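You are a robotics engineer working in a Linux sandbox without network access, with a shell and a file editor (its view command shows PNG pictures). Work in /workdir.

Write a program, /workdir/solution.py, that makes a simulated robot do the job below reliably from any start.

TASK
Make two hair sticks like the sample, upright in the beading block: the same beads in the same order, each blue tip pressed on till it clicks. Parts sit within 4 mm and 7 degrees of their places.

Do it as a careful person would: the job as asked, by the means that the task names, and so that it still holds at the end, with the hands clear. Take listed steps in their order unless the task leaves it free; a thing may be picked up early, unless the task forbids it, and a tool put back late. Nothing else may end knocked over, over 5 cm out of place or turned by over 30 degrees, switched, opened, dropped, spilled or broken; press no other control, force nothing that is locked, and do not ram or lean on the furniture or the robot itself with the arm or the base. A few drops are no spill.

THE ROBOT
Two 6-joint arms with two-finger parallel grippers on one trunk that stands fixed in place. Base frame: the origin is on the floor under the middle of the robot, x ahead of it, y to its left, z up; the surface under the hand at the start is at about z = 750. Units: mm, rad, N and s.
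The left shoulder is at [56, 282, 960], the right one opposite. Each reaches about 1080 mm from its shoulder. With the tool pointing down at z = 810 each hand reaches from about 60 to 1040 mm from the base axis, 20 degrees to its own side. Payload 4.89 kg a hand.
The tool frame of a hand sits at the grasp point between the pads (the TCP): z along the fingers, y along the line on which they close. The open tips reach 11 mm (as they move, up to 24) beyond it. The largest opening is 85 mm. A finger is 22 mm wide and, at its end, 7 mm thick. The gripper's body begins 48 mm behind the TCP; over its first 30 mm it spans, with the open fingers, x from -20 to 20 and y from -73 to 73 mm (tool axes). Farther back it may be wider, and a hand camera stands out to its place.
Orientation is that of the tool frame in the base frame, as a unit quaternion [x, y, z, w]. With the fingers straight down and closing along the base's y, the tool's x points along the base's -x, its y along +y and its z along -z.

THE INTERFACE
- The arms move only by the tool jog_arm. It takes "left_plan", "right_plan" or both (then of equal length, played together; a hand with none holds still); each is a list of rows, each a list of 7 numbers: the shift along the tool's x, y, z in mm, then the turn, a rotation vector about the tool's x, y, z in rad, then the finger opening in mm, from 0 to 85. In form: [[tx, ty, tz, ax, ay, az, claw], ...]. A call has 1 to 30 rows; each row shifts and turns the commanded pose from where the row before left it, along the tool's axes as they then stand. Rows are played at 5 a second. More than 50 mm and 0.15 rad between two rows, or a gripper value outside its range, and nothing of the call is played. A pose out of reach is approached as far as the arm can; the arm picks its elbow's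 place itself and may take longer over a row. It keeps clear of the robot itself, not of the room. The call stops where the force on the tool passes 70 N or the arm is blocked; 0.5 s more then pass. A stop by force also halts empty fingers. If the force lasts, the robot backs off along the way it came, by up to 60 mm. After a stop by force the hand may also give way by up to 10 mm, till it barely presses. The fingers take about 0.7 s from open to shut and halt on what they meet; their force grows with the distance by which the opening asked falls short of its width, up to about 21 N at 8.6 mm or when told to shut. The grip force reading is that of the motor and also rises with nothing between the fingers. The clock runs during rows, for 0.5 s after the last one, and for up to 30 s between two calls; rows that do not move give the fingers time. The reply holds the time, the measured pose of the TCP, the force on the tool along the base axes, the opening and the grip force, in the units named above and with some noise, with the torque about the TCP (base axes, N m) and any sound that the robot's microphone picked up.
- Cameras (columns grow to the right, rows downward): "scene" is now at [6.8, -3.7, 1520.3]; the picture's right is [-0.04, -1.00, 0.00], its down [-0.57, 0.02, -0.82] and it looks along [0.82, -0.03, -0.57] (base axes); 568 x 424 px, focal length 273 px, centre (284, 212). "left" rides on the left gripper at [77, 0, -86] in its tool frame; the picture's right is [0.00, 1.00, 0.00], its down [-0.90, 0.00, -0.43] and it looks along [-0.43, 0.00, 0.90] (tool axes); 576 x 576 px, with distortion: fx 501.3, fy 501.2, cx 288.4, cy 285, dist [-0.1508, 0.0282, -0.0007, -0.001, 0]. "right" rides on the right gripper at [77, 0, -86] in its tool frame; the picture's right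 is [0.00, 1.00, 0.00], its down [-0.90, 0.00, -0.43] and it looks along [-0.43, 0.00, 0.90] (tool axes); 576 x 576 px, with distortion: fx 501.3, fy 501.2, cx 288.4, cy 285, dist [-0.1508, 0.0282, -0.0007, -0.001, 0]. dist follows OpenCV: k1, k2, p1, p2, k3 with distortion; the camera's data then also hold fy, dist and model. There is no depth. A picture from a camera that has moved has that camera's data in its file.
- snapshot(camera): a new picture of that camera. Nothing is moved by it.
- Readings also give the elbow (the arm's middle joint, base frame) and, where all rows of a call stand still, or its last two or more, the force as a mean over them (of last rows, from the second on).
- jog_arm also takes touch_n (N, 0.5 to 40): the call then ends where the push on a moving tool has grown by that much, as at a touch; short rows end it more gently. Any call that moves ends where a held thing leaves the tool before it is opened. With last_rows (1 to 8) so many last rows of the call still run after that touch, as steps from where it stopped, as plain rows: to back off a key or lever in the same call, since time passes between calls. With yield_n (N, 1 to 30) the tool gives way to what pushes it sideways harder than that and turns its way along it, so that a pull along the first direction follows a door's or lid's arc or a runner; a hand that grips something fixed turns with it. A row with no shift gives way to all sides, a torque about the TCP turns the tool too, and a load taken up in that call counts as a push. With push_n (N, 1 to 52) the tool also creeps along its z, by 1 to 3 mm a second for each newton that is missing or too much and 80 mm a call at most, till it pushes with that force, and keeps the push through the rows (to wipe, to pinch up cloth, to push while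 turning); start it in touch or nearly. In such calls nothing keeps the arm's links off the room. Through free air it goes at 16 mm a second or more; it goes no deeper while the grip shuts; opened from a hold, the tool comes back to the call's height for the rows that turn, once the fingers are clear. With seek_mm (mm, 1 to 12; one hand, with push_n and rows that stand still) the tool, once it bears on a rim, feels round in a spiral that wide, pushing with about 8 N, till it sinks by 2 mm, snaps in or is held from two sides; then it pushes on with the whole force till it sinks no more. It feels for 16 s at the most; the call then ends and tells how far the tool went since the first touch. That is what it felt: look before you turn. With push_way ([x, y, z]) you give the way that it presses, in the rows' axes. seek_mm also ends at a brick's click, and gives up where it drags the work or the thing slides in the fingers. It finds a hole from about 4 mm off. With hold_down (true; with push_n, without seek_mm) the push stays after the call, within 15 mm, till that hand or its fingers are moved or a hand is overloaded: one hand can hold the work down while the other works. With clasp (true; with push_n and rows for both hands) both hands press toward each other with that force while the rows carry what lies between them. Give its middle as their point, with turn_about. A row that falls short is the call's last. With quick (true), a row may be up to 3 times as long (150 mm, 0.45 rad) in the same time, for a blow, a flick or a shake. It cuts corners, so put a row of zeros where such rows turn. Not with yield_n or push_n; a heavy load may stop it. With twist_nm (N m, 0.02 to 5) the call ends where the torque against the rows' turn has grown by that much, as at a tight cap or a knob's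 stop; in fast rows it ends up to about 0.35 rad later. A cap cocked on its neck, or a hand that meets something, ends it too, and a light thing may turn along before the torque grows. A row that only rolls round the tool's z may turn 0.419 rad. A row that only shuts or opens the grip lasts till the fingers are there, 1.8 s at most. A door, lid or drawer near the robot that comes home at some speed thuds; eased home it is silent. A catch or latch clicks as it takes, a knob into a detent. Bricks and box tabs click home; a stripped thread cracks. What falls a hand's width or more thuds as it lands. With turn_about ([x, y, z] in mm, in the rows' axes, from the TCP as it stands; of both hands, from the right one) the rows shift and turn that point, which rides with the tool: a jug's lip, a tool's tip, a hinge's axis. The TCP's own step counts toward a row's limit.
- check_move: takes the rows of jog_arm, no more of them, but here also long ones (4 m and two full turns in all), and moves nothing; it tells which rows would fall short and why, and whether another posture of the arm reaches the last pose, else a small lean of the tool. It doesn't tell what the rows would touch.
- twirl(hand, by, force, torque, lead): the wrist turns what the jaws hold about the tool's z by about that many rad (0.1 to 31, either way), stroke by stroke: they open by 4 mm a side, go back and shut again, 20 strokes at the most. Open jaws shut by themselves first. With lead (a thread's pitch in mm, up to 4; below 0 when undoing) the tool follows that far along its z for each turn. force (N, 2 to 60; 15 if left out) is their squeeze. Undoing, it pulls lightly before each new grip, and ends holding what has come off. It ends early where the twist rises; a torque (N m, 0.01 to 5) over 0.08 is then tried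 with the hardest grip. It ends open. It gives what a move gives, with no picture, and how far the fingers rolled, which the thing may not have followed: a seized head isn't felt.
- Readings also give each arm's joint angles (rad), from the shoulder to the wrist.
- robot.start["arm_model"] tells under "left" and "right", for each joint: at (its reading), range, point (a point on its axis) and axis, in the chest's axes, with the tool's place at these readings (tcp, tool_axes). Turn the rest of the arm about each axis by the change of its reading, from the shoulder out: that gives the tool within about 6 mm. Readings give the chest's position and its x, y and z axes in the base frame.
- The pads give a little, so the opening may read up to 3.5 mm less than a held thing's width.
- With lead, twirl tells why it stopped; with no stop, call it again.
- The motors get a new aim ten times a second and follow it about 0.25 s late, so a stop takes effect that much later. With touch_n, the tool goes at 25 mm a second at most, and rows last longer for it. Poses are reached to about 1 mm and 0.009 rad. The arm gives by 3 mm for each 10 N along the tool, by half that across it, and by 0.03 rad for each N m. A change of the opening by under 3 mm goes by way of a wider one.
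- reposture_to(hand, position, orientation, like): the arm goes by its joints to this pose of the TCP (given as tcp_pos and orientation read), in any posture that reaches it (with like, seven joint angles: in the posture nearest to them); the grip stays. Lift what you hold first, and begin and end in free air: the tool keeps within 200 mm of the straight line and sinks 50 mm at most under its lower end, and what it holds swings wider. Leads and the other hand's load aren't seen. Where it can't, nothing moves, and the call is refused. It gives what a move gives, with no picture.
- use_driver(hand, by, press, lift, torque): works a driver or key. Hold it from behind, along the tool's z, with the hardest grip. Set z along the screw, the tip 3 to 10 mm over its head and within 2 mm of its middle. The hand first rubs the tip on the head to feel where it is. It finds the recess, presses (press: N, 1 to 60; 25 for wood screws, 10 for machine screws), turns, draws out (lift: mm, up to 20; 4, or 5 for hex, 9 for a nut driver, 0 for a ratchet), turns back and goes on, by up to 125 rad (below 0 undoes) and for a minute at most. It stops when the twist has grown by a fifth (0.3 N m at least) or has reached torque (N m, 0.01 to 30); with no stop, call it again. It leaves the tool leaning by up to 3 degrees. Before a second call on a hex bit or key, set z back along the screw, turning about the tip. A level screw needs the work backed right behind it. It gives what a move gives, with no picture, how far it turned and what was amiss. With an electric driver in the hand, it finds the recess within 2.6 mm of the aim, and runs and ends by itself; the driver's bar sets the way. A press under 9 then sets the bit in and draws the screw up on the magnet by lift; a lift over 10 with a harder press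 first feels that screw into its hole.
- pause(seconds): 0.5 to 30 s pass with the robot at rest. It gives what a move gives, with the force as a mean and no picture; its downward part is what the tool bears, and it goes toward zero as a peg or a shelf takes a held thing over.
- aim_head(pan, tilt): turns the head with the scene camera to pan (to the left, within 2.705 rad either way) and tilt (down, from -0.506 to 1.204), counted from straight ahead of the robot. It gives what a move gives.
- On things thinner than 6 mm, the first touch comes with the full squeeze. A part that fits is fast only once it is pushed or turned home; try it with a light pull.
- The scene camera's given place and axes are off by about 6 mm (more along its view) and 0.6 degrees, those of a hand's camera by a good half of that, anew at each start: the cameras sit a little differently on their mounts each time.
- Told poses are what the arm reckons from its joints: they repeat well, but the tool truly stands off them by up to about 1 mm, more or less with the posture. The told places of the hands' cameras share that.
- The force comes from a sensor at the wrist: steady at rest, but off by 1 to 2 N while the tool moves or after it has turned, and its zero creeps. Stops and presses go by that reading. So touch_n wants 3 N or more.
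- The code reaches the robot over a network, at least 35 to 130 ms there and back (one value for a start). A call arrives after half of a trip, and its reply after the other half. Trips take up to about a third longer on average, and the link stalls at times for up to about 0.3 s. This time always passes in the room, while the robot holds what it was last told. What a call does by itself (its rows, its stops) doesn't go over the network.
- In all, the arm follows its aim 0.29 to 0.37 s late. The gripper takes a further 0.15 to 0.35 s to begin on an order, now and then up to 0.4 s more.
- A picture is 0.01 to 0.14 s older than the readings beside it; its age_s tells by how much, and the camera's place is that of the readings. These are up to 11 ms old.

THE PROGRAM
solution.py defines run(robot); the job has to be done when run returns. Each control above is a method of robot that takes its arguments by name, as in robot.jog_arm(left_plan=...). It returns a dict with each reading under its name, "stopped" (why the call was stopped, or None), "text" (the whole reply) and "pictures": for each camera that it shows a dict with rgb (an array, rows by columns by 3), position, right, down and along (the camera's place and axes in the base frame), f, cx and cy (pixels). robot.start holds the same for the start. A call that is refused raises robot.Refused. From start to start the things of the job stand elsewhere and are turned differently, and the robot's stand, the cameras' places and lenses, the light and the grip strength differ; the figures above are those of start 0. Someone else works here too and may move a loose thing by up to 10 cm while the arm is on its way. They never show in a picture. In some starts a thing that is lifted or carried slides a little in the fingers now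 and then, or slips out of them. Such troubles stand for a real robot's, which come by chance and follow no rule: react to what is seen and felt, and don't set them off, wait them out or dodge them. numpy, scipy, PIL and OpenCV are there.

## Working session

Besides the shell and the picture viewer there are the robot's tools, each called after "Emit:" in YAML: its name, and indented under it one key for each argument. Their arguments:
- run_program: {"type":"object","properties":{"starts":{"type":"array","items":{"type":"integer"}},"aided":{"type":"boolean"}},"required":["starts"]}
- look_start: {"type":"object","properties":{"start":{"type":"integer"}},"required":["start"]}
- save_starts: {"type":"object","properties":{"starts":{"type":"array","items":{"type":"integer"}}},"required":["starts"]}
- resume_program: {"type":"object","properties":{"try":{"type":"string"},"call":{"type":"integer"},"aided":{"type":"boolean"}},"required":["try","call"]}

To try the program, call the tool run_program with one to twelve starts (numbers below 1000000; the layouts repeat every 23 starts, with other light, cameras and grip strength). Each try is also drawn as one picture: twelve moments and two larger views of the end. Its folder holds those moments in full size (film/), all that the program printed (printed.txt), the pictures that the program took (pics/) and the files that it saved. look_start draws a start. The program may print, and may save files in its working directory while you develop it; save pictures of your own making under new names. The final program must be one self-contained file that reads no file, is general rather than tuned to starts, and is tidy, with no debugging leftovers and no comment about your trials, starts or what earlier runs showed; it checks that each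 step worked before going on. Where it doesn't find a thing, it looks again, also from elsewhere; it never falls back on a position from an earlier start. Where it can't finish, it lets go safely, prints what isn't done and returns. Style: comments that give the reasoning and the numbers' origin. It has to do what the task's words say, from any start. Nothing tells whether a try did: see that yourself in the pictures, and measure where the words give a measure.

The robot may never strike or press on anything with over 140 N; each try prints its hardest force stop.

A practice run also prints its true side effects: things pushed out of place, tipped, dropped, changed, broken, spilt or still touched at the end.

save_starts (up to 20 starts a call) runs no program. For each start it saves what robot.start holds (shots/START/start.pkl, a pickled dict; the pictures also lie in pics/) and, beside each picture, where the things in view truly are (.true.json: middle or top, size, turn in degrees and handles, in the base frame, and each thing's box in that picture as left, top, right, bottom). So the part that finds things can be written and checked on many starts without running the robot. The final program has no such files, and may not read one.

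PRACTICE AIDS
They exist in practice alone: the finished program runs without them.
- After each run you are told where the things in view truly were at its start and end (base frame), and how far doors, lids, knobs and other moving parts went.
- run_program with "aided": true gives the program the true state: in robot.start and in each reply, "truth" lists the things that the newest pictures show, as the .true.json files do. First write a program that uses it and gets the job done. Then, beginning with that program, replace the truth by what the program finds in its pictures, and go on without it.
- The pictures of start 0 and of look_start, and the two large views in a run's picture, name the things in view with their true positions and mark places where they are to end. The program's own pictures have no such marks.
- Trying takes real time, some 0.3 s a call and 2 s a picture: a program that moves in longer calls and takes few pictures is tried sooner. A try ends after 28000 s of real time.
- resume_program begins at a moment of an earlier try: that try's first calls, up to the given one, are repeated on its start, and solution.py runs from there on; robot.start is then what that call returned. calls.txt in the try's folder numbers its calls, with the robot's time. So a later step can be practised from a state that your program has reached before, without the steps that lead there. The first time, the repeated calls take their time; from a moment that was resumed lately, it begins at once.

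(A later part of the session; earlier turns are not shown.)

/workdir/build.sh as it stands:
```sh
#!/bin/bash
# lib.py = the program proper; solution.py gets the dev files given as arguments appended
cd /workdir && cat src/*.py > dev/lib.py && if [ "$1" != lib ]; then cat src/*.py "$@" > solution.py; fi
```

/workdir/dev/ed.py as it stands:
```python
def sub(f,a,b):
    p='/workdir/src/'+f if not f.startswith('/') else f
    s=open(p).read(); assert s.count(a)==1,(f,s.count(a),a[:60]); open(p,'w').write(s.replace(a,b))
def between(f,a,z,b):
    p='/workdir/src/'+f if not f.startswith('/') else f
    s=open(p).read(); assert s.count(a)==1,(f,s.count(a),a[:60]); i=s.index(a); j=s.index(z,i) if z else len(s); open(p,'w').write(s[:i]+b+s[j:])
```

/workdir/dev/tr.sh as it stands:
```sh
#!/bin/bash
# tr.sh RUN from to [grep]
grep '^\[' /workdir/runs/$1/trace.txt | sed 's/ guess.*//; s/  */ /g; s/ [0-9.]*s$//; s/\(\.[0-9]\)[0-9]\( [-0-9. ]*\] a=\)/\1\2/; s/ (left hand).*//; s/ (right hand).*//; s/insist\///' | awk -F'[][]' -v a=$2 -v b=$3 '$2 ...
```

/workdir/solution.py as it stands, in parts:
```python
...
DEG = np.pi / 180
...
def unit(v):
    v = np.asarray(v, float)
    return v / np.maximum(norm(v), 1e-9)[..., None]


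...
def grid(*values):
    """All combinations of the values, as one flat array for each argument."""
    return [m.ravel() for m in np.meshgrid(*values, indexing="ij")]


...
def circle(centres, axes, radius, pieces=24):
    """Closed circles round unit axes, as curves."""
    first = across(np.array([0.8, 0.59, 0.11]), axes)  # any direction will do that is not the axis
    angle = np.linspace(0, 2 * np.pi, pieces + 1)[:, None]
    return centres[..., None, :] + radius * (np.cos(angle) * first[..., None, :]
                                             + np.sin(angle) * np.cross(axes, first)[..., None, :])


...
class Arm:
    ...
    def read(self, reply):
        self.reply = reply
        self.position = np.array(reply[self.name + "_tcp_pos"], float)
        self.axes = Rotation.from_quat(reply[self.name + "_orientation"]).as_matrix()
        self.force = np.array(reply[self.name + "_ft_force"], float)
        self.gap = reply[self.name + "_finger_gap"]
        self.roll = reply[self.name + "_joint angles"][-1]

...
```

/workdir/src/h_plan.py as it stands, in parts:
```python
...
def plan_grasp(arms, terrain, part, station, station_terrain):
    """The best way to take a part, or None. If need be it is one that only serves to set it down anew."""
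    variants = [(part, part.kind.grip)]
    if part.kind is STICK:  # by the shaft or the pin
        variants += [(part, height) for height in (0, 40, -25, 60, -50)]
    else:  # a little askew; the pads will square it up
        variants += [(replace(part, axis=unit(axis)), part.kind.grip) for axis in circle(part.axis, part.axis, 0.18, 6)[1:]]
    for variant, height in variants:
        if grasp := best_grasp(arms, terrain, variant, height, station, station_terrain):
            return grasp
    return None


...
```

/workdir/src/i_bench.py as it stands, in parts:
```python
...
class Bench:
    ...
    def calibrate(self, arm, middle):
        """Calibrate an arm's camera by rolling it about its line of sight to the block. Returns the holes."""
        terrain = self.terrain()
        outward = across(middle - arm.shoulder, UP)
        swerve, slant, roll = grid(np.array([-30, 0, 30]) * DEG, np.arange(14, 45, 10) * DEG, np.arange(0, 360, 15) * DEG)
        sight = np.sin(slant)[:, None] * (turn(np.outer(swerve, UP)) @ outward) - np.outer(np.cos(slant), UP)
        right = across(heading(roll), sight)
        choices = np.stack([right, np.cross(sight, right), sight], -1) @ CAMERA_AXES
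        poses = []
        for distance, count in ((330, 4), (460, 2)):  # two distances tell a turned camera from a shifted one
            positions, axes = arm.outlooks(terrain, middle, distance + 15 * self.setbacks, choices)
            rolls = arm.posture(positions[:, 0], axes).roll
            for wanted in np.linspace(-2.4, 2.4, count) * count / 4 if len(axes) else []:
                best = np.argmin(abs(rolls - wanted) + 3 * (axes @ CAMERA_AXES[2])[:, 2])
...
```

```bash
cd /workdir; cat > /tmp/e.py <<'E'
from ed import *
sub('h_plan.py','''        variants += [(replace(part, axis=unit(axis)), part.kind.grip) for axis in circle(part.axis, part.axis, 0.18, 6)[1:]]
''','''        askew = unit(circle(part.axis, part.axis, np.tan(10 * DEG), 6)[1:])
        variants += [(replace(part, axis=axis), part.kind.grip) for axis in askew]
''')
sub('i_bench.py','''        swerve, slant, roll = grid(np.array([-30, 0, 30]) * DEG, np.arange(14, 45, 10) * DEG, np.arange(0, 360, 15) * DEG)
''','''        swerve, slant, roll = np.radians(grid((-30, 0, 30), range(14, 45, 10), range(0, 360, 15)))
''')
E
cd dev; PYTHONPATH=. python3 /tmp/e.py; cd ..; cat dev/rec.py; cat dev/verdict.py; ./build.sh dev/rec.py; python3 -c "import ast;ast.parse(open('solution.py').read())"
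```

```text
# ---- development recorder and tracer (not part of the final program)
import pickle as _pickle, time as _time, traceback as _tb, sys as _sys
np.set_printoptions(precision=2,suppress=True,linewidth=200)
_T=[]
def _say(*a): _T.append('[%d] '%len(_R.log)+' '.join(str(x) for x in a))
_N={'red bead':'barrel bead','white bead':'disc bead','green bead':'round bead','yellow bead':'small bead','blue tip':'pointed tip','stick':'hair stick'}
def _err(x):
    e=next((e for e in _R.log[::-1] if e[0]=='snapshot'),None)
    if not e or not e[3].get('truth'): return ''
    t=e[3]['truth']; t=t.get('things',[]) if isinstance(t,dict) else t; c,a=x.centre,x.axis
    if norm(c)<200: arm=[m for m in _ARMS if m.name==e[2]['camera']][0]; c,a=arm.position+arm.axes@c,arm.axes@a
    t=[y for y in t if y['name']==_N.get(x.kind.name) and 'centre' in y]
    if not t: return ''
    y=min(t,key=lambda y:norm(c-y['centre'])); return f" ERR={(c-y['centre']).round(1)} tilt {np.degrees(np.arccos(np.clip(a[2],-1,1))):.0f}/{y.get('tilt')}"
_ARMS=[]; _ai=Arm.__init__
def _ai2(s,*a): _ai(s,*a); _ARMS.append(s)
Arm.__init__=_ai2
def _f(x):
    if isinstance(x,Part): return f'{x.kind.name} c={x.centre} a={x.axis} cl={x.clarity:.2f} cr={x.credit:.2f}'+_err(x)
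    if isinstance(x,Grasp): return f'{x.arm.name} p={x.position} z={x.axes[:,2]} y={x.axes[:,1]} open={x.opening} final={x.final} held={x.held.centre} {x.held.axis}'
    if isinstance(x,Delivery): return f'z={x.axes[:,2]} depth={x.depth:.0f}'
    if isinstance(x,Kind): return x.name
    if isinstance(x,(tuple,list)): return '('+'; '.join(_f(y) for y in x)+')'
    return f'{x:.2f}' if isinstance(x,float) else str(x)
def _trace(owner,name,extra=None):
    f=owner[name] if isinstance(owner,dict) else getattr(owner,name)
    def g(*a,**k):
        t=_time.process_time()
        try: r=f(*a,**k)
        except Setback as e: _say(name,'SETBACK',e); raise
        _say(name,_f(r),extra(*a) if extra else '','%.1fs'%(_time.process_time()-t)); return r
    if isinstance(owner,dict): owner[name]=g
    else: setattr(owner,name,g)
for _n in 'plan_grasp fit_held fit_pin sight_mouth read_stick solve_mount set_down line_up fit_upright_tip has_arrived slide_in press_home refind'.split(): _trace(globals(),_n)
_trace(globals(),'lower',lambda a,*r:f'F={a.force} stopped={a.reply["stopped"]}')
_p0=take_hold
def take_hold(*a):
    g=_p0(*a); _say('pick',f'gap={g.arm.gap} held={g.arm.held.centre}'); return g
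_print=print
def print(*a): _say('PRINT',*a); _print('[%d]'%len(_R.log),*a)
_trace(Bench,'examine',lambda b,g:'guess '+_f(g))
_trace(Bench,'survey',lambda b:'\n   '+'\n   '.join(_f(p) for p in b.loose))
_pg=plan_grasp; _dumps=[]
def plan_grasp(arms,terrain,part,station,st):
    g=_pg(arms,terrain,part,station,st)
    if (g is None or not g.final) and len(_dumps)<8:
        _dumps.append(1); np.savez_compressed('plan%d.npz'%len(_R.log),h=terrain.heights,sh=st.heights,kind=part.kind.name,c=part.centre,a=part.axis,hole=station.hole,built=[k.name for k in station.built])
    return g
class Rec:
    def __init__(s,robot):
        s._r=robot; s.start=robot.start; s.Refused=robot.Refused; s.log=[]
    def __getattr__(s,n):
        f=getattr(s._r,n)
        def g(**k):
            d=f(**k); fr=_sys._getframe(1); st=[]
            while fr and fr.f_code.co_name!='run': st.append(fr.f_code.co_name); fr=fr.f_back
            s.log.append((n,'/'.join(x for x in st[::-1] if x!='g'),k,{a:b if a!='pictures' else {c:{u:v for u,v in p.items() if u!='rgb'} for c,p in b.items()} for a,b in d.items()}))
            if d.get('stopped') and 'touch' not in d['stopped']: _say('STOPPED',s.log[-1][1],d['stopped'])
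            if 'heard' in d.get('text',''): _say('HEARD',s.log[-1][1],[l for l in d['text'].splitlines() if 'heard' in l])
            return d
        return g
_run=run
def run(robot):
    global _R
    _R=robot=Rec(robot); t=_time.process_time(); w=_time.strftime('%H:%M')
    try: _run(robot)
    except BaseException: print(_tb.format_exc()[-1500:])
    finally:
        print('calls',len(robot.log),'cpu %.0f'%(_time.process_time()-t),w,_time.strftime('%H:%M'))
        open('trace.txt','w').write('\n'.join(_T)+'\n')
        _pickle.dump((robot.log,{a:b for a,b in robot.start.items() if a!='pictures'},{a.name:(a.mount,a.balance) for a in _ARMS}),open('log.pkl','wb'))
import sys,glob,pickle,re,numpy as np
for run in sorted(sum([glob.glob('/workdir/runs/'+a) for a in sys.argv[1:]],[])):
    log=pickle.load(open(run+'/log.pkl','rb'))[0]; tips={}; heard=[]; stops=[]
    for n,(name,tag,k,d) in enumerate(log):
        t=d.get('truth') or []; t=t.get('things') if isinstance(t,dict) else t
        if name=='snapshot':
            for y in t:
                if y['name']=='pointed tip' and 930<y['centre'][2]<941: tips[round(y['centre'][1]/25)]=y['centre'][2]
        for l in d.get('text','').splitlines():
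            if 'heard' in l: heard.append('%d:%s'%(n+1,l[7:]))
        if d.get('stopped') and 'slide_in' not in tag and 'set_down' not in tag: stops.append('%d:%s'%(n+1,tag.split('/')[-3]))
    print(run[-11:],'tips',list(tips.values()),heard,stops)
```

Emit:
run_program:
  starts: [115,116,117,118,119,120,121,122,123,124,125,126]

```text
start 115: the program ran to its end; ended at 1195 s after 664 calls; force stops 0; side effects: none; picture: runs/018_start115/film.png
truly, at the start (base frame, mm): hair stick middle [695.0, 51.0, 774.0], turned 0.0 degrees; barrel bead middle [769.0, 182.0, 765.0], turned 97.0 degrees; disc bead middle [659.0, 197.0, 759.0], turned 74.0 degrees; round bead middle [718.0, 241.0, 765.0], turned -4.0 degrees; hair stick middle [742.0, 51.0, 774.0], turned 0.0 degrees; barrel bead middle [853.0, 265.0, 765.0], turned -75.0 degrees; disc bead middle [905.0, 64.0, 763.0], turned -78.0 degrees; round bead middle [851.0, -165.0, 765.0], turned -13.0 degrees; small bead middle [899.0, -86.0, 764.0], turned -134.0 degrees; pointed tip middle [790.0, 146.0, 767.0], turned 167.0 degrees; pointed tip middle [718.0, -58.0, 767.0], turned -176.0 degrees; wooden liner brush middle [715.0, -295.0, 753.0], turned 103.0 degrees; blue paint jar lid middle [825.0, -225.0, 785.0], turned -80.0 degrees; cotton bud middle [785.0, -310.0, 752.0], turned 70.0 degrees; blue paint jar middle [825.0, -225.0, 768.0], turned -80.0 degrees; flat paint brush middle [705.0, 385.0, 754.0], turned -98.0 degrees
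truly, at the end (base frame, mm): hair stick middle [824.0, 89.0, 850.0], turned 34.0 degrees; barrel bead middle [827.0, 12.0, 883.0], turned 113.0 degrees; disc bead middle [822.0, 89.0, 895.0], turned 166.0 degrees; round bead middle [822.0, 88.0, 907.0], turned 33.0 degrees; small bead middle [828.0, 12.0, 921.0], turned -70.0 degrees; hair stick middle [826.0, 11.0, 850.0], turned -62.0 degrees; barrel bead middle [823.0, 89.0, 883.0], turned -93.0 degrees; disc bead middle [827.0, 12.0, 895.0], turned -26.0 degrees; round bead middle [827.0, 12.0, 907.0], turned 8.0 degrees; small bead middle [822.0, 89.0, 921.0], turned -112.0 degrees; pointed tip middle [822.0, 89.0, 936.0], turned 161.0 degrees; painted t-shirt middle [553.0, 589.0, 782.0], its own corners (two of the hem, then the upper outer ends) [[474.0, 585.0, 751.0], [546.0, 593.0, 751.0], [602.0, 491.0, 751.0], [498.0, 666.0, 751.0]], the middle of its top edge [637.0, 567.0, 755.0], 20% lying open; polishing cloth middle [571.0, -605.0, 768.0], its own corners [[503.0, -530.0, 755.0], [485.0, -613.0, 756.0], [653.0, -626.0, 751.0], [612.0, -507.0, 751.0]], 24% lying open; flat paint brush middle [705.0, 385.0, 754.0], turned -98.0 degrees; resin brush middle [738.0, 385.0, 753.0], turned -94.0 degrees; wooden liner brush middle [715.0, -295.0, 753.0], turned 103.0 degrees
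truly, parts that move: curing lamp button slides from 0 (shut) to 2 (open) mm: -0 at the start, -0 to -0 on the way, -0 at the end; curing lamp drawer slides from 0 (shut) to 100 (open) mm: 0 at the start, 0 to 0 on the way, 0 at the end; banding wheel turns from 0 (shut) to 360 (open) degrees: -0 at the start, -0 to -0 on the way, -0 at the end
[84] The sample, from the collar up: red bead, white bead, green bead, yellow bead
[189] Trying again: the stick did not go in place.
[204] Trying again: the stick did not go in place.
[503] Trying again: no camera can get a view of [1116.   96.  761.].
[664] Both hair sticks stand finished in the block.
[664] calls 664 cpu 213 08:38 09:22

start 116: the program ran to its end; ended at 1012 s after 559 calls; force stops 0; side effects: none; picture: runs/018_start116/film.png
truly, at the start (base frame, mm): hair stick middle [695.0, 100.0, 774.0], turned 0.0 degrees; barrel bead middle [745.0, 396.0, 759.0], turned 22.0 degrees; disc bead middle [827.0, 311.0, 763.0], turned 168.0 degrees; round bead middle [703.0, 296.0, 765.0], turned 29.0 degrees; hair stick middle [742.0, 100.0, 774.0], turned 0.0 degrees; barrel bead middle [652.0, -37.0, 759.0], turned -39.0 degrees; round bead middle [852.0, -106.0, 765.0], turned -32.0 degrees; small bead middle [676.0, 222.0, 764.0], turned 85.0 degrees; pointed tip middle [629.0, 91.0, 757.0], turned -48.0 degrees; pointed tip middle [773.0, -175.0, 760.0], turned 134.0 degrees; painted t-shirt middle [553.0, 639.0, 782.0], its own corners (two of the hem, then the upper outer ends) [[474.0, 635.0, 751.0], [546.0, 643.0, 751.0], [602.0, 541.0, 751.0], [498.0, 716.0, 751.0]], the middle of its top edge [637.0, 617.0, 755.0], 20% lying open; flat paint brush middle [705.0, 435.0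, 754.0], turned -98.0 degrees; resin brush middle [748.0, 476.0, 753.0], turned -98.0 degrees; wooden liner brush middle [715.0, -245.0, 753.0], turned 103.0 degrees; blue paint jar lid middle [825.0, -175.0, 785.0], turned -80.0 degrees; blue paint jar middle [825.0, -175.0, 768.0], turned -80.0 degrees
truly, at the end (base frame, mm): hair stick middle [824.0, 139.0, 850.0], turned -43.0 degrees; barrel bead middle [827.0, 59.0, 883.0], turned -30.0 degrees; disc bead middle [824.0, 139.0, 895.0], turned 158.0 degrees; round bead middle [823.0, 138.0, 907.0], turned 80.0 degrees; small bead middle [829.0, 59.0, 921.0], turned -116.0 degrees; hair stick middle [827.0, 60.0, 850.0], turned -68.0 degrees; barrel bead middle [824.0, 139.0, 883.0], turned 68.0 degrees; disc bead middle [828.0, 59.0, 895.0], turned 177.0 degrees; round bead middle [828.0, 59.0, 907.0], turned -24.0 degrees; small bead middle [823.0, 138.0, 920.0], turned 77.0 degrees; pointed tip middle [823.0, 138.0, 936.0], turned 132.0 degrees; polishing cloth middle [571.0, -555.0, 768.0], its own corners [[503.0, -480.0, 755.0], [485.0, -563.0, 756.0], [652.0, -577.0, 751.0], [612.0, -457.0, 751.0]], 24% lying open; painted t-shirt middle [553.0, 639.0, 782.0], its own corners (two of the hem, then the upper outer ends) [[474.0, 635.0, 751.0], [546.0, 643.0, 751.0], [602.0, 541.0, 751.0], [498.0, 716.0, 751.0]], the middle of its top edge [637.0, 617.0, 755.0], 20% lying open; flat paint brush middle [705.0, 435.0, 754.0], turned -98.0 degrees; resin brush middle [748.0, 476.0, 753.0], turned -98.0 degrees
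truly, parts that move: banding wheel turns from 0 (shut) to 360 (open) degrees: -0 at the start, -0 to -0 on the way, -0 at the end; curing lamp drawer slides from 0 (shut) to 100 (open) mm: 0 at the start, 0 to 0 on the way, 0 at the end
[85] The sample, from the collar up: red bead, white bead, green bead, yellow bead
[559] Both hair sticks stand finished in the block.
[559] calls 559 cpu 184 08:38 09:16

start 117: the program ran to its end; ended at 999 s after 545 calls; force stops 0; side effects: none; picture: runs/018_start117/film.png
truly, at the start (base frame, mm): hair stick middle [695.0, 150.0, 774.0], turned 0.0 degrees; barrel bead middle [798.0, 248.0, 765.0], turned 109.0 degrees; disc bead middle [825.0, 345.0, 763.0], turned -75.0 degrees; round bead middle [854.0, 2.0, 765.0], turned -27.0 degrees; small bead middle [908.0, 153.0, 764.0], turned -145.0 degrees; hair stick middle [742.0, 150.0, 774.0], turned 0.0 degrees; barrel bead middle [896.0, 228.0, 765.0], turned 130.0 degrees; disc bead middle [875.0, -53.0, 763.0], turned 72.0 degrees; round bead middle [681.0, -68.0, 765.0], turned -167.0 degrees; small bead middle [688.0, -22.0, 764.0], turned 12.0 degrees; pointed tip middle [652.0, 117.0, 757.0], turned -75.0 degrees; pointed tip middle [812.0, -20.0, 767.0], turned -134.0 degrees; wooden liner brush middle [715.0, -195.0, 753.0], turned 103.0 degrees; flat paint brush middle [705.0, 485.0, 754.0], turned -98.0 degrees; resin brush middle [738.0, 485.0, 753.0], turned -94.0 degrees; blue paint jar lid middle [825.0, -125.0, 785.0], turned -80.0 degrees
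truly, at the end (base frame, mm): hair stick middle [825.0, 190.0, 850.0], turned -40.0 degrees; barrel bead middle [825.0, 189.0, 883.0], turned 102.0 degrees; disc bead middle [825.0, 189.0, 895.0], turned -86.0 degrees; round bead middle [825.0, 189.0, 907.0], turned 15.0 degrees; small bead middle [825.0, 111.0, 921.0], turned -134.0 degrees; hair stick middle [825.0, 110.0, 850.0], turned -67.0 degrees; barrel bead middle [825.0, 111.0, 883.0], turned 163.0 degrees; disc bead middle [825.0, 111.0, 895.0], turned 91.0 degrees; round bead middle [825.0, 111.0, 907.0], turned -124.0 degrees; small bead middle [825.0, 189.0, 921.0], turned 56.0 degrees; pointed tip middle [825.0, 189.0, 936.0], turned -133.0 degrees; polishing cloth middle [571.0, -505.0, 768.0], its own corners [[503.0, -430.0, 755.0], [485.0, -513.0, 756.0], [652.0, -527.0, 751.0], [612.0, -407.0, 751.0]], 24% lying open; painted t-shirt middle [553.0, 689.0, 782.0], its own corners (two of the hem, then the upper outer ends) [[474.0, 685.0, 751.0], [546.0, 693.0, 751.0], [602.0, 591.0, 751.0], [498.0, 766.0, 751.0]], the middle of its top edge [637.0, 667.0, 755.0], 20% lying open; flat paint brush middle [705.0, 485.0, 754.0], turned -98.0 degrees; resin brush middle [738.0, 485.0, 753.0], turned -94.0 degrees
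[93] The sample, from the collar up: red bead, white bead, green bead, yellow bead
[545] Both hair sticks stand finished in the block.
[545] calls 545 cpu 171 08:38 09:15

start 118: the program ran to its end; ended at 1147 s after 598 calls; force stops 0; side effects: none; picture: runs/018_start118/film.png
truly, at the start (base frame, mm): hair stick middle [745.0, -50.0, 774.0], turned 0.0 degrees; barrel bead middle [945.0, 17.0, 765.0], turned -11.0 degrees; disc bead middle [797.0, 217.0, 757.0], turned 25.0 degrees; hair stick middle [792.0, -50.0, 774.0], turned 0.0 degrees; barrel bead middle [730.0, -250.0, 765.0], turned -77.0 degrees; disc bead middle [897.0, -231.0, 763.0], turned -12.0 degrees; round bead middle [945.0, -249.0, 765.0], turned 90.0 degrees; small bead middle [894.0, -268.0, 764.0], turned 155.0 degrees; pointed tip middle [727.0, 121.0, 767.0], turned 178.0 degrees; pointed tip middle [822.0, -250.0, 767.0], turned 39.0 degrees; flat paint brush middle [755.0, 285.0, 754.0], turned -98.0 degrees; wooden liner brush middle [765.0, -395.0, 753.0], turned 103.0 degrees; resin brush middle [804.0, 296.0, 753.0], turned -89.0 degrees; blue paint jar lid middle [875.0, -325.0, 785.0], turned -80.0 degrees; cotton bud middle [835.0, -410.0, 752.0], turned 70.0 degrees; mixing dish middle [890.0, 250.0, 763.0], turned -60.0 degrees
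truly, at the end (base frame, mm): hair stick middle [876.0, -9.0, 850.0], turned -18.0 degrees; barrel bead middle [877.0, -8.0, 883.0], turned -5.0 degrees; disc bead middle [878.0, -90.0, 895.0], turned 158.0 degrees; round bead middle [878.0, -8.0, 907.0], turned -48.0 degrees; small bead middle [879.0, -90.0, 921.0], turned -108.0 degrees; hair stick middle [877.0, -90.0, 850.0], turned -44.0 degrees; disc bead middle [877.0, -8.0, 895.0], turned -9.0 degrees; round bead middle [878.0, -90.0, 907.0], turned 98.0 degrees; small bead middle [878.0, -8.0, 921.0], turned 150.0 degrees; pointed tip middle [878.0, -90.0, 936.0], turned 170.0 degrees; pointed tip middle [878.0, -8.0, 936.0], turned -4.0 degrees; painted t-shirt middle [603.0, 489.0, 782.0], its own corners (two of the hem, then the upper outer ends) [[524.0, 485.0, 751.0], [596.0, 493.0, 751.0], [652.0, 391.0, 751.0], [548.0, 566.0, 751.0]], the middle of its top edge [687.0, 467.0, 755.0], 20% lying open
truly, parts that move: banding wheel turns from 0 (shut) to 360 (open) degrees: -0 at the start, -0 to -0 on the way, -0 at the end; curing lamp button slides from 0 (shut) to 2 (open) mm: -0 at the start, -0 to -0 on the way, -0 at the end
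[110] The sample, from the collar up: red bead, white bead, green bead, yellow bead
[233] Trying again: the red bead is no longer where it was.
[598] Both hair sticks stand finished in the block.
[598] calls 598 cpu 204 08:39 09:19

start 119: the program ran to its end; ended at 970 s after 540 calls; force stops 0; side effects: none; picture: runs/018_start119/film.png
truly, at the start (base frame, mm): hair stick middle [745.0, 150.0, 774.0], turned 0.0 degrees; barrel bead middle [845.0, 268.0, 765.0], turned 24.0 degrees; disc bead middle [726.0, 445.0, 755.0], turned 27.0 degrees; round bead middle [671.0, 73.0, 758.0], turned 136.0 degrees; small bead middle [805.0, 291.0, 764.0], turned -36.0 degrees; hair stick middle [792.0, 150.0, 774.0], turned 0.0 degrees; barrel bead middle [775.0, -68.0, 765.0], turned -73.0 degrees; disc bead middle [935.0, -15.0, 763.0], turned -38.0 degrees; round bead middle [954.0, 201.0, 765.0], turned 108.0 degrees; small bead middle [827.0, 34.0, 764.0], turned -4.0 degrees; pointed tip middle [725.0, 36.0, 767.0], turned 77.0 degrees; wooden liner brush middle [765.0, -195.0, 753.0], turned 103.0 degrees; flat paint brush middle [755.0, 485.0, 754.0], turned -98.0 degrees; resin brush middle [788.0, 485.0, 753.0], turned -94.0 degrees; polishing cloth middle [621.0, -505.0, 768.0], its own corners [[553.0, -430.0, 755.0], [535.0, -513.0, 756.0], [702.0, -527.0, 751.0], [662.0, -407.0, 751.0]], 24% lying open; cotton bud middle [835.0, -210.0, 752.0], turned 70.0 degrees
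truly, at the end (base frame, mm): hair stick middle [876.0, 189.0, 850.0], turned -39.0 degrees; barrel bead middle [877.0, 188.0, 883.0], turned 23.0 degrees; disc bead middle [873.0, 107.0, 895.0], turned 120.0 degrees; round bead middle [877.0, 188.0, 907.0], turned 169.0 degrees; small bead middle [873.0, 107.0, 921.0], turned -23.0 degrees; hair stick middle [874.0, 108.0, 850.0], turned -68.0 degrees; barrel bead middle [873.0, 107.0, 883.0], turned -65.0 degrees; disc bead middle [877.0, 188.0, 895.0], turned -22.0 degrees; round bead middle [873.0, 107.0, 907.0], turned 165.0 degrees; small bead middle [877.0, 188.0, 921.0], turned 10.0 degrees; pointed tip middle [877.0, 188.0, 936.0], turned 144.0 degrees; polishing cloth middle [621.0, -505.0, 768.0], its own corners [[553.0, -430.0, 755.0], [535.0, -513.0, 756.0], [702.0, -527.0, 751.0], [662.0, -407.0, 751.0]], 24% lying open; painted t-shirt middle [603.0, 689.0, 782.0], its own corners (two of the hem, then the upper outer ends) [[524.0, 685.0, 751.0], [596.0, 693.0, 751.0], [652.0, 591.0, 751.0], [548.0, 766.0, 751.0]], the middle of its top edge [687.0, 667.0, 755.0], 20% lying open
truly, parts that move: banding wheel turns from 0 (shut) to 360 (open) degrees: -0 at the start, -0 to -0 on the way, -0 at the end
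[85] The sample, from the collar up: red bead, white bead, green bead, yellow bead
[540] Both hair sticks stand finished in the block.
[540] calls 540 cpu 160 08:39 09:15

start 120: the program ran to its end; ended at 1062 s after 571 calls; force stops 0; side effects: none; picture: runs/018_start120/film.png
truly, at the start (base frame, mm): hair stick middle [745.0, -50.0, 774.0], turned 0.0 degrees; barrel bead middle [807.0, 230.0, 759.0], turned 135.0 degrees; disc bead middle [798.0, -179.0, 763.0], turned -32.0 degrees; round bead middle [819.0, 112.0, 765.0], turned 28.0 degrees; small bead middle [739.0, 167.0, 764.0], turned 152.0 degrees; hair stick middle [792.0, -50.0, 774.0], turned 0.0 degrees; round bead middle [740.0, -290.0, 757.0], turned 51.0 degrees; pointed tip middle [793.0, 178.0, 767.0], turned 33.0 degrees; wooden liner brush middle [765.0, -395.0, 753.0], turned 103.0 degrees; blue paint jar lid middle [875.0, -325.0, 785.0], turned -80.0 degrees; cotton bud middle [835.0, -410.0, 752.0], turned 70.0 degrees; cotton bud middle [858.0, -435.0, 752.0], turned 81.0 degrees; blue paint jar middle [875.0, -325.0, 768.0], turned -80.0 degrees; necklace middle [872.0, -512.0, 752.0], turned -90.0 degrees; water glass middle [950.0, -415.0, 787.0], turned -90.0 degrees; painted t-shirt middle [603.0, 489.0, 782.0], its own corners (two of the hem, then the upper outer ends) [[524.0, 485.0, 751.0], [596.0, 493.0, 751.0], [652.0, 391.0, 751.0], [548.0, 566.0, 751.0]], the middle of its top edge [687.0, 467.0, 755.0], 20% lying open
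truly, at the end (base frame, mm): hair stick middle [876.0, -9.0, 850.0], turned -24.0 degrees; barrel bead middle [877.0, -9.0, 883.0], turned -96.0 degrees; disc bead middle [877.0, -9.0, 895.0], turned -61.0 degrees; round bead middle [878.0, -9.0, 907.0], turned 50.0 degrees; small bead middle [878.0, -9.0, 921.0], turned -141.0 degrees; hair stick middle [875.0, -88.0, 850.0], turned -46.0 degrees; barrel bead middle [876.0, -87.0, 883.0], turned 165.0 degrees; disc bead middle [876.0, -87.0, 895.0], turned -3.0 degrees; round bead middle [876.0, -87.0, 907.0], turned 47.0 degrees; small bead middle [876.0, -87.0, 921.0], turned -4.0 degrees; pointed tip middle [878.0, -8.0, 936.0], turned 79.0 degrees; pointed tip middle [876.0, -87.0, 936.0], turned 107.0 degrees; painted t-shirt middle [603.0, 489.0, 782.0], its own corners (two of the hem, then the upper outer ends) [[524.0, 485.0, 751.0], [596.0, 493.0, 751.0], [652.0, 391.0, 751.0], [548.0, 566.0, 751.0]], the middle of its top edge [687.0, 467.0, 755.0], 20% lying open
truly, parts that move: banding wheel turns from 0 (shut) to 360 (open) degrees: -0 at the start, -0 to -0 on the way, -0 at the end; curing lamp button slides from 0 (shut) to 2 (open) mm: -0 at the start, -0 to -0 on the way, -0 at the end; curing lamp drawer slides from 0 (shut) to 100 (open) mm: 0 at the start, 0 to 0 on the way, 0 at the end
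[110] The sample, from the collar up: red bead, white bead, green bead, yellow bead
[571] Both hair sticks stand finished in the block.
[571] calls 571 cpu 175 08:38 09:17

start 121: the program ran to its end; ended at 1239 s after 663 calls; force stops 0; side effects: none; picture: runs/018_start121/film.png
truly, at the start (base frame, mm): hair stick middle [745.0, -49.0, 774.0], turned 0.0 degrees; barrel bead middle [749.0, -160.0, 765.0], turned -89.0 degrees; disc bead middle [958.0, -21.0, 763.0], turned 65.0 degrees; round bead middle [792.0, -161.0, 765.0], turned -118.0 degrees; small bead middle [789.0, 150.0, 764.0], turned 172.0 degrees; hair stick middle [792.0, -49.0, 774.0], turned 0.0 degrees; barrel bead middle [726.0, -320.0, 757.0], turned -69.0 degrees; disc bead middle [729.0, 116.0, 763.0], turned 36.0 degrees; pointed tip middle [791.0, 109.0, 767.0], turned -47.0 degrees; pointed tip middle [916.0, -240.0, 767.0], turned -46.0 degrees; wooden liner brush middle [765.0, -395.0, 753.0], turned 103.0 degrees; cotton bud middle [835.0, -410.0, 752.0], turned 70.0 degrees; polishing cloth middle [621.0, -705.0, 768.0], its own corners [[553.0, -630.0, 755.0], [535.0, -713.0, 756.0], [703.0, -726.0, 751.0], [662.0, -607.0, 751.0]], 24% lying open; cotton bud middle [858.0, -435.0, 752.0], turned 81.0 degrees; blue paint jar lid middle [875.0, -325.0, 785.0], turned -80.0 degrees; blue paint jar middle [875.0, -325.0, 768.0], turned -80.0 degrees
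truly, at the end (base frame, mm): hair stick middle [875.0, -11.0, 850.0], turned -13.0 degrees; barrel bead middle [877.0, -90.0, 883.0], turned -150.0 degrees; disc bead middle [877.0, -90.0, 895.0], turned 18.0 degrees; round bead middle [875.0, -12.0, 907.0], turned -84.0 degrees; small bead middle [874.0, -12.0, 921.0], turned 71.0 degrees; hair stick middle [876.0, -90.0, 850.0], turned -45.0 degrees; barrel bead middle [875.0, -12.0, 883.0], turned 112.0 degrees; disc bead middle [875.0, -12.0, 895.0], turned -88.0 degrees; round bead middle [877.0, -90.0, 907.0], turned 143.0 degrees; small bead middle [877.0, -91.0, 921.0], turned -118.0 degrees; pointed tip middle [874.0, -12.0, 936.0], turned 13.0 degrees; pointed tip middle [877.0, -90.0, 936.0], turned -40.0 degrees; painted t-shirt middle [603.0, 489.0, 782.0], its own corners (two of the hem, then the upper outer ends) [[524.0, 485.0, 751.0], [596.0, 493.0, 751.0], [652.0, 391.0, 751.0], [548.0, 566.0, 751.0]], the middle of its top edge [687.0, 467.0, 755.0], 20% lying open
truly, parts that move: banding wheel turns from 0 (shut) to 360 (open) degrees: -0 at the start, -0 to -0 on the way, -0 at the end; curing lamp button slides from 0 (shut) to 2 (open) mm: -0 at the start, -0 to -0 on the way, -0 at the end
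[110] The sample, from the collar up: red bead, white bead, green bead, yellow bead
[279] Trying again: the green bead is no longer where it was.
[443] Trying again: the left arm did not arrive: stopped in row 20 (left hand): the held thing left the tool; the commanded pose is now the measured one.
[571] Trying again: the left arm did not arrive: stopped in row 9 (left hand): the held thing left the tool; the commanded pose is now the measured one.
[663] Both hair sticks stand finished in the block.
[663] calls 663 cpu 214 08:38 09:22

start 122: the program ran to its end; ended at 1032 s after 556 calls; force stops 0; side effects: none; picture: runs/018_start122/film.png
truly, at the start (base frame, mm): hair stick middle [795.0, 150.0, 774.0], turned 0.0 degrees; barrel bead middle [932.0, 365.0, 765.0], turned 25.0 degrees; disc bead middle [759.0, 81.0, 760.0], turned -17.0 degrees; round bead middle [860.0, 14.0, 765.0], turned -170.0 degrees; small bead middle [767.0, 430.0, 756.0], turned -147.0 degrees; hair stick middle [842.0, 150.0, 774.0], turned 0.0 degrees; barrel bead middle [942.0, 11.0, 765.0], turned 103.0 degrees; disc bead middle [865.0, -28.0, 763.0], turned 84.0 degrees; round bead middle [983.0, 66.0, 765.0], turned -81.0 degrees; small bead middle [870.0, -147.0, 756.0], turned -50.0 degrees; pointed tip middle [744.0, 33.0, 757.0], turned -58.0 degrees; pointed tip middle [833.0, -102.0, 757.0], turned 155.0 degrees; wooden liner brush middle [815.0, -195.0, 753.0], turned 103.0 degrees; small project board middle [890.0, 150.0, 762.0], turned -90.0 degrees
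truly, at the end (base frame, mm): hair stick middle [923.0, 190.0, 850.0], turned 33.0 degrees; barrel bead middle [922.0, 190.0, 883.0], turned 53.0 degrees; disc bead middle [927.0, 108.0, 895.0], turned 71.0 degrees; round bead middle [922.0, 190.0, 907.0], turned 178.0 degrees; small bead middle [922.0, 189.0, 921.0], turned -115.0 degrees; hair stick middle [926.0, 109.0, 850.0], turned 16.0 degrees; barrel bead middle [926.0, 108.0, 883.0], turned 105.0 degrees; disc bead middle [922.0, 190.0, 895.0], turned 84.0 degrees; round bead middle [927.0, 108.0, 907.0], turned -14.0 degrees; small bead middle [927.0, 107.0, 921.0], turned 31.0 degrees; pointed tip middle [927.0, 108.0, 936.0], turned -148.0 degrees; pointed tip middle [922.0, 190.0, 936.0], turned -58.0 degrees; polishing cloth middle [671.0, -505.0, 768.0], its own corners [[603.0, -430.0, 755.0], [585.0, -513.0, 756.0], [752.0, -527.0, 751.0], [712.0, -407.0, 751.0]], 24% lying open
truly, parts that move: curing lamp button slides from 0 (shut) to 2 (open) mm: -0 at the start, -0 to -0 on the way, -0 at the end; curing lamp drawer slides from 0 (shut) to 100 (open) mm: 0 at the start, 0 to 0 on the way, 0 at the end; banding wheel turns from 0 (shut) to 360 (open) degrees: -0 at the start, -0 to -0 on the way, -0 at the end
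[86] The sample, from the collar up: red bead, white bead, green bead, yellow bead
[556] Both hair sticks stand finished in the block.
[556] calls 556 cpu 156 08:38 09:16

start 123: the program ran to its end; ended at 1245 s after 679 calls; force stops 0; side effects: none; picture: runs/018_start123/film.png
truly, at the start (base frame, mm): hair stick middle [695.0, 0.0, 774.0], turned 0.0 degrees; barrel bead middle [690.0, 196.0, 765.0], turned -154.0 degrees; disc bead middle [827.0, 196.0, 763.0], turned -47.0 degrees; round bead middle [727.0, -160.0, 765.0], turned -165.0 degrees; small bead middle [728.0, 244.0, 757.0], turned 173.0 degrees; hair stick middle [742.0, 0.0, 774.0], turned 0.0 degrees; barrel bead middle [908.0, -165.0, 765.0], turned 121.0 degrees; disc bead middle [790.0, -112.0, 763.0], turned 85.0 degrees; round bead middle [759.0, -296.0, 757.0], turned -22.0 degrees; small bead middle [805.0, 137.0, 764.0], turned 158.0 degrees; pointed tip middle [669.0, 148.0, 767.0], turned -38.0 degrees; pointed tip middle [710.0, -227.0, 767.0], turned 89.0 degrees; wooden liner brush middle [715.0, -345.0, 753.0], turned 103.0 degrees; flat paint brush middle [705.0, 335.0, 754.0], turned -98.0 degrees; blue paint jar lid middle [825.0, -275.0, 785.0], turned -80.0 degrees; resin brush middle [738.0, 335.0, 753.0], turned -94.0 degrees
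truly, at the end (base frame, mm): hair stick middle [826.0, 40.0, 850.0], turned -14.0 degrees; barrel bead middle [827.0, -43.0, 883.0], turned -175.0 degrees; disc bead middle [826.0, -43.0, 895.0], turned -64.0 degrees; round bead middle [827.0, 40.0, 907.0], turned 159.0 degrees; small bead middle [827.0, -43.0, 921.0], turned -161.0 degrees; hair stick middle [826.0, -42.0, 850.0], turned -52.0 degrees; barrel bead middle [826.0, 40.0, 883.0], turned 37.0 degrees; disc bead middle [826.0, 40.0, 895.0], turned 69.0 degrees; round bead middle [827.0, -43.0, 907.0], turned 6.0 degrees; small bead middle [827.0, 40.0, 921.0], turned 150.0 degrees; pointed tip middle [827.0, -43.0, 936.0], turned 41.0 degrees; pointed tip middle [828.0, 40.0, 936.0], turned -178.0 degrees; painted t-shirt middle [553.0, 539.0, 782.0], its own corners (two of the hem, then the upper outer ends) [[474.0, 535.0, 751.0], [546.0, 543.0, 751.0], [602.0, 441.0, 751.0], [498.0, 616.0, 751.0]], the middle of its top edge [637.0, 517.0, 755.0], 20% lying open; polishing cloth middle [571.0, -655.0, 768.0], its own corners [[503.0, -580.0, 755.0], [484.0, -663.0, 756.0], [652.0, -677.0, 751.0], [612.0, -557.0, 751.0]], 24% lying open; flat paint brush middle [705.0, 335.0, 754.0], turned -98.0 degrees; wooden liner brush middle [715.0, -345.0, 753.0], turned 103.0 degrees
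truly, parts that move: banding wheel turns from 0 (shut) to 360 (open) degrees: -0 at the start, -0 to -0 on the way, -0 at the end; curing lamp button slides from 0 (shut) to 2 (open) mm: -0 at the start, -0 to -0 on the way, -0 at the end; curing lamp drawer slides from 0 (shut) to 100 (open) mm: 0 at the start, 0 to 0 on the way, 0 at the end
[91] The sample, from the collar up: red bead, white bead, green bead, yellow bead
[176] Trying again: the fingers closed to 0.0 mm, which is not the red bead.
[552] Trying again: the right arm did not arrive: stopped in row 11 (right hand): the held thing left the tool; the commanded pose is now the measured one.
[594] Trying again: the blue tip did not go in place.
[617] Trying again: the right arm did not arrive: stopped in row 20 (right hand): the held thing left the tool; the commanded pose is now the measured one.
[679] Both hair sticks stand finished in the block.
[679] calls 679 cpu 193 08:38 09:24

start 124: the program ran to its end; ended at 1021 s after 541 calls; force stops 0; side effects: none; picture: runs/018_start124/film.png
truly, at the start (base frame, mm): hair stick middle [695.0, 100.0, 774.0], turned 0.0 degrees; barrel bead middle [753.0, 382.0, 757.0], turned 19.0 degrees; disc bead middle [706.0, 284.0, 763.0], turned -31.0 degrees; round bead middle [716.0, 341.0, 758.0], turned -100.0 degrees; hair stick middle [742.0, 100.0, 774.0], turned 0.0 degrees; barrel bead middle [887.0, 161.0, 765.0], turned 142.0 degrees; disc bead middle [903.0, -45.0, 763.0], turned -17.0 degrees; round bead middle [755.0, -163.0, 757.0], turned -12.0 degrees; small bead middle [872.0, -139.0, 756.0], turned -125.0 degrees; pointed tip middle [654.0, 261.0, 757.0], turned 91.0 degrees; pointed tip middle [700.0,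 -89.0, 767.0], turned 176.0 degrees; wooden liner brush middle [715.0, -245.0, 753.0], turned 103.0 degrees; blue paint jar lid middle [825.0, -175.0, 785.0], turned -80.0 degrees; blue paint jar middle [825.0, -175.0, 768.0], turned -80.0 degrees; cotton bud middle [785.0, -260.0, 752.0], turned 70.0 degrees; cotton bud middle [808.0, -285.0, 752.0], turned 81.0 degrees
truly, at the end (base frame, mm): hair stick middle [827.0, 141.0, 850.0], turned -53.0 degrees; barrel bead middle [828.0, 141.0, 883.0], turned 116.0 degrees; disc bead middle [828.0, 59.0, 895.0], turned 13.0 degrees; round bead middle [828.0, 141.0, 907.0], turned 28.0 degrees; small bead middle [829.0, 141.0, 921.0], turned -151.0 degrees; hair stick middle [826.0, 59.0, 850.0], turned -60.0 degrees; barrel bead middle [828.0, 59.0, 883.0], turned 161.0 degrees; disc bead middle [828.0, 141.0, 895.0], turned -2.0 degrees; round bead middle [828.0, 58.0, 907.0], turned 3.0 degrees; small bead middle [828.0, 58.0, 921.0], turned -21.0 degrees; pointed tip middle [829.0, 141.0, 936.0], turned 100.0 degrees; polishing cloth middle [571.0, -555.0, 768.0], its own corners [[503.0, -480.0, 755.0], [485.0, -563.0, 756.0], [652.0, -577.0, 751.0], [612.0, -457.0, 751.0]], 24% lying open; painted t-shirt middle [553.0, 639.0, 782.0], its own corners (two of the hem, then the upper outer ends) [[474.0, 635.0, 751.0], [546.0, 643.0, 751.0], [602.0, 541.0, 751.0], [498.0, 716.0, 751.0]], the middle of its top edge [637.0, 617.0, 755.0], 20% lying open; flat paint brush middle [706.0, 435.0, 754.0], turned -100.0 degrees; resin brush middle [738.0, 435.0, 753.0], turned -94.0 degrees
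truly, parts that move: banding wheel turns from 0 (shut) to 360 (open) degrees: -0 at the start, -0 to -0 on the way, -0 at the end
[85] The sample, from the collar up: red bead, white bead, green bead, yellow bead
[541] Both hair sticks stand finished in the block.
[541] calls 541 cpu 173 08:38 09:15

start 125: the program ran to its end; ended at 1238 s after 656 calls; force stops 0; side effects: none; picture: runs/018_start125/film.png
truly, at the start (base frame, mm): hair stick middle [745.0, 50.0, 774.0], turned 0.0 degrees; barrel bead middle [725.0, 312.0, 757.0], turned 154.0 degrees; disc bead middle [722.0, 237.0, 763.0], turned 165.0 degrees; round bead middle [868.0, 231.0, 765.0], turned 141.0 degrees; small bead middle [792.0, 271.0, 764.0], turned -42.0 degrees; hair stick middle [792.0, 50.0, 774.0], turned 0.0 degrees; barrel bead middle [900.0, -200.0, 759.0], turned 146.0 degrees; disc bead middle [915.0, -74.0, 763.0], turned -9.0 degrees; round bead middle [793.0, -61.0, 765.0], turned 76.0 degrees; small bead middle [950.0, -105.0, 764.0], turned -6.0 degrees; pointed tip middle [935.0, 114.0, 767.0], turned 180.0 degrees; pointed tip middle [786.0, 161.0, 767.0], turned -147.0 degrees; flat paint brush middle [755.0, 385.0, 754.0], turned -98.0 degrees; resin brush middle [788.0, 385.0, 753.0], turned -94.0 degrees; small project board middle [840.0, 50.0, 762.0], turned -90.0 degrees; beading block middle [875.0, 50.0, 784.0], turned -90.0 degrees
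truly, at the end (base frame, mm): hair stick middle [877.0, 89.0, 850.0], turned 6.0 degrees; barrel bead middle [878.0, 10.0, 883.0], turned 55.0 degrees; disc bead middle [878.0, 10.0, 895.0], turned -146.0 degrees; round bead middle [877.0, 89.0, 907.0], turned 122.0 degrees; small bead middle [878.0, 10.0, 921.0], turned -8.0 degrees; hair stick middle [877.0, 10.0, 850.0], turned -83.0 degrees; barrel bead middle [877.0, 88.0, 883.0], turned 106.0 degrees; disc bead middle [877.0, 88.0, 895.0], turned -6.0 degrees; round bead middle [878.0, 10.0, 907.0], turned 52.0 degrees; small bead middle [877.0, 88.0, 921.0], turned -26.0 degrees; pointed tip middle [877.0, 88.0, 936.0], turned -139.0 degrees; painted t-shirt middle [603.0, 589.0, 782.0], its own corners (two of the hem, then the upper outer ends) [[524.0, 585.0, 751.0], [596.0, 593.0, 751.0], [652.0, 491.0, 751.0], [548.0, 666.0, 751.0]], the middle of its top edge [687.0, 567.0, 755.0], 20% lying open; polishing cloth middle [621.0, -605.0, 768.0], its own corners [[553.0, -530.0, 755.0], [535.0, -613.0, 756.0], [702.0, -627.0, 751.0], [662.0, -507.0, 751.0]], 24% lying open; flat paint brush middle [751.0, 386.0, 754.0], turned -99.0 degrees
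truly, parts that move: banding wheel turns from 0 (shut) to 360 (open) degrees: -0 at the start, -0 to -0 on the way, -0 at the end
[86] The sample, from the collar up: red bead, white bead, green bead, yellow bead
[193] Trying again: the left arm did not arrive: stopped in row 24 (left hand): the held thing left the tool; the commanded pose is now the measured one.
[428] Trying again: the right arm did not arrive: stopped in row 22 (right hand): the held thing left the tool; the commanded pose is now the measured one.
[486] Trying again: the right arm did not arrive: stopped in row 16 (right hand): the held thing left the tool; the commanded pose is now the measured one.
[656] Both hair sticks stand finished in the block.
[656] calls 656 cpu 208 08:39 09:23

start 126: the program ran to its end; ended at 1044 s after 582 calls; force stops 0; side effects: none; picture: runs/018_start126/film.png
truly, at the start (base frame, mm): hair stick middle [745.0, 50.0, 774.0], turned 0.0 degrees; barrel bead middle [787.0, 222.0, 765.0], turned 97.0 degrees; disc bead middle [789.0, 336.0, 758.0], turned 64.0 degrees; round bead middle [725.0, 251.0, 765.0], turned -7.0 degrees; small bead middle [854.0, 201.0, 764.0], turned 77.0 degrees; hair stick middle [792.0, 50.0, 774.0], turned 0.0 degrees; barrel bead middle [830.0, 150.0, 765.0], turned -105.0 degrees; disc bead middle [959.0, -237.0, 755.0], turned -69.0 degrees; round bead middle [794.0, -83.0, 765.0], turned -7.0 degrees; small bead middle [725.0, 161.0, 764.0], turned 179.0 degrees; pointed tip middle [722.0, 212.0, 767.0], turned 104.0 degrees; pointed tip middle [716.0, -101.0, 767.0], turned -94.0 degrees; wooden liner brush middle [765.0, -295.0, 753.0], turned 103.0 degrees; flat paint brush middle [755.0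, 385.0, 754.0], turned -98.0 degrees; blue paint jar lid middle [875.0, -225.0, 785.0], turned -80.0 degrees; painted t-shirt middle [603.0, 589.0, 782.0], its own corners (two of the hem, then the upper outer ends) [[524.0, 585.0, 751.0], [596.0, 593.0, 751.0], [652.0, 491.0, 751.0], [548.0, 666.0, 751.0]], the middle of its top edge [687.0, 567.0, 755.0], 20% lying open
truly, at the end (base frame, mm): hair stick middle [875.0, 91.0, 850.0], turned 15.0 degrees; barrel bead middle [877.0, 9.0, 883.0], turned 148.0 degrees; disc bead middle [876.0, 91.0, 895.0], turned 142.0 degrees; round bead middle [875.0, 91.0, 907.0], turned 51.0 degrees; small bead middle [877.0, 10.0, 921.0], turned 61.0 degrees; hair stick middle [876.0, 10.0, 850.0], turned -29.0 degrees; barrel bead middle [876.0, 91.0, 883.0], turned -109.0 degrees; disc bead middle [876.0, 10.0, 895.0], turned -12.0 degrees; round bead middle [877.0, 9.0, 907.0], turned 6.0 degrees; small bead middle [875.0, 91.0, 921.0], turned -134.0 degrees; pointed tip middle [877.0, 10.0, 936.0], turned -167.0 degrees; pointed tip middle [875.0, 92.0, 937.0], turned -31.0 degrees; painted t-shirt middle [603.0, 589.0, 782.0], its own corners (two of the hem, then the upper outer ends) [[524.0, 585.0, 751.0], [596.0, 593.0, 751.0], [652.0, 491.0, 751.0], [548.0, 666.0, 751.0]], the middle of its top edge [687.0, 567.0, 755.0], 20% lying open; polishing cloth middle [621.0, -605.0, 768.0], its own corners [[553.0, -530.0, 755.0], [535.0, -613.0, 756.0], [702.0, -627.0, 751.0], [662.0, -507.0, 751.0]], 24% lying open; flat paint brush middle [755.0, 385.0, 754.0], turned -98.0 degrees
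truly, parts that move: curing lamp drawer slides from 0 (shut) to 100 (open) mm: 0 at the start, 0 to 0 on the way, 0 at the end; curing lamp button slides from 0 (shut) to 2 (open) mm: -0 at the start, -0 to -0 on the way, -0 at the end; banding wheel turns from 0 (shut) to 360 (open) degrees: -0 at the start, -0 to -0 on the way, -0 at the end
[92] The sample, from the collar up: red bead, white bead, green bead, yellow bead
[518] Trying again: the blue tip did not go in place.
[522] Trying again: the blue tip has turned too far in the fingers.
[582] Both hair sticks stand finished in the block.
[582] calls 582 cpu 179 08:39 09:19
```

```bash
cd /workdir; python3 dev/verdict.py '018_*' | sed 's/heard//g' | cut -c1-260; W=170 dev/tr.sh 018_start115 172 232 | sed 's/ERR.*//' | head -40
```

```text
18_start115 tips [] ['407:snap', '644:snap'] []
18_start116 tips [] ['357:snap', '538:snap'] []
18_start117 tips [] ['343:snap', '524:snap'] []
18_start118 tips [] ['399:snap', '578:snap'] []
18_start119 tips [] ['339:snap', '521:snap'] []
18_start120 tips [] ['366:snap', '551:snap'] []
18_start121 tips [] ['375:snap', '443:thud', '571:thud', '643:snap'] ['443:line_up', '571:line_up']
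18_start122 tips [] ['346:snap', '535:snap'] []
18_start123 tips [] ['339:snap', '658:snap'] ['552:line_up', '617:line_up']
18_start124 tips [] ['336:snap', '520:snap'] []
18_start125 tips [] ['193:thud', '390:snap', '428:thud', '486:thud', '636:snap'] ['193:line_up', '428:line_up', '486:line_up']
18_start126 tips [] ['326:snap', '562:snap'] []
[172] pick gap=13.1 held=[14.21 -0. 32.34]
[174] fit_held stick c=[14.4 -0.1 32.8 ] a=[-0.69 0.01 -0.72] cl=1.49 cr=0.00
[178] sight_mouth [825.51 88.08 810. ]
[178] fit_held stick c=[14.9 -0. 34.71] a=[-0.69 0.01 -0.73] cl=1.73 cr=0.00
[181] fit_held stick c=[15. -0.0 34.79] a=[-0.66 0.01 -0.75] cl=1.52 cr=0.00
[184] fit_held stick c=[14.9 0.01 35.04] a=[-0.65 0.01 -0.76] cl=1.41 cr=0.00
[187] fit_held stick c=[14.8 0.01 35.24] a=[-0.65 0.01 -0.76] cl=1.36 cr=0.00
[187] line_up ([825.51 88.08 810. ]; 47.00)
[188] STOPPED make_sticks/add/put_in_place/slide_in/lower/line/play stopped in row 9
[188] lower 3.32 F=[ 0.5 -1.2 0.9] stopped=stopped in row 9
[188] slide_in False
[189] PRINT Trying again: the stick did not go in place.
[193] sight_mouth [825.47 87.95 810. ]
[193] fit_held stick c=[14.9 0.06 35.17] a=[-0.68 0.01 -0.73] cl=1.58 cr=0.00
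[196] fit_held stick c=[14.8 0.07 35.22] a=[-0.66 0.01 -0.75] cl=1.56 cr=0.00
[199] fit_held stick c=[14.8 0.07 35.37] a=[-0.65 0. -0.76] cl=1.53 cr=0.00
[202] fit_held stick c=[14.7 0.06 35.4 ] a=[-0.65 0. -0.76] cl=1.31 cr=0.00
[202] line_up ([825.47 87.95 810. ]; 47.00)
[203] STOPPED make_sticks/add/put_in_place/slide_in/lower/line/play stopped in row 9
[203] lower 2.41 F=[ 0.4 -0.5 1.2] stopped=stopped in row 9
[203] slide_in False
[204] PRINT Trying again: the stick did not go in place.
[205] fit_held stick c=[14.9 0.07 35.21] a=[-0.68 0. -0.73] cl=1.73 cr=0.00
[211] set_down None
[218] examine stick c=[704.2 159.97 766.45] a=[-0.77 0.64 0.08] cl=1.22 cr=0.55
[218] plan_grasp left p=[682.91 177.78 785.36] z=[ 0.47 -0.39 -0.79] y=[-0.64 -0.77 -0. ] open=25.6 final=True held=[10.25 -0. 32. ] [-0.74 0. -0.68]
[221] refind stick c=[703.9 160.07 766.45] a=[-0.77 0.64 0.08] cl=0.94 cr=0.78
[224] pick gap=13.1 held=[ 9.67 0. 32.04]
[226] fit_held stick c=[ 9.7 0.28 32.67] a=[-0.74 0.01 -0.68] cl=1.14 cr=0.00
[231] sight_mouth [825.37 88.38 810. ]
[231] fit_held stick c=[ 9.4 -0.03 33.3 ] a=[-0.73 0. -0.68] cl=1.55 cr=0.00
```

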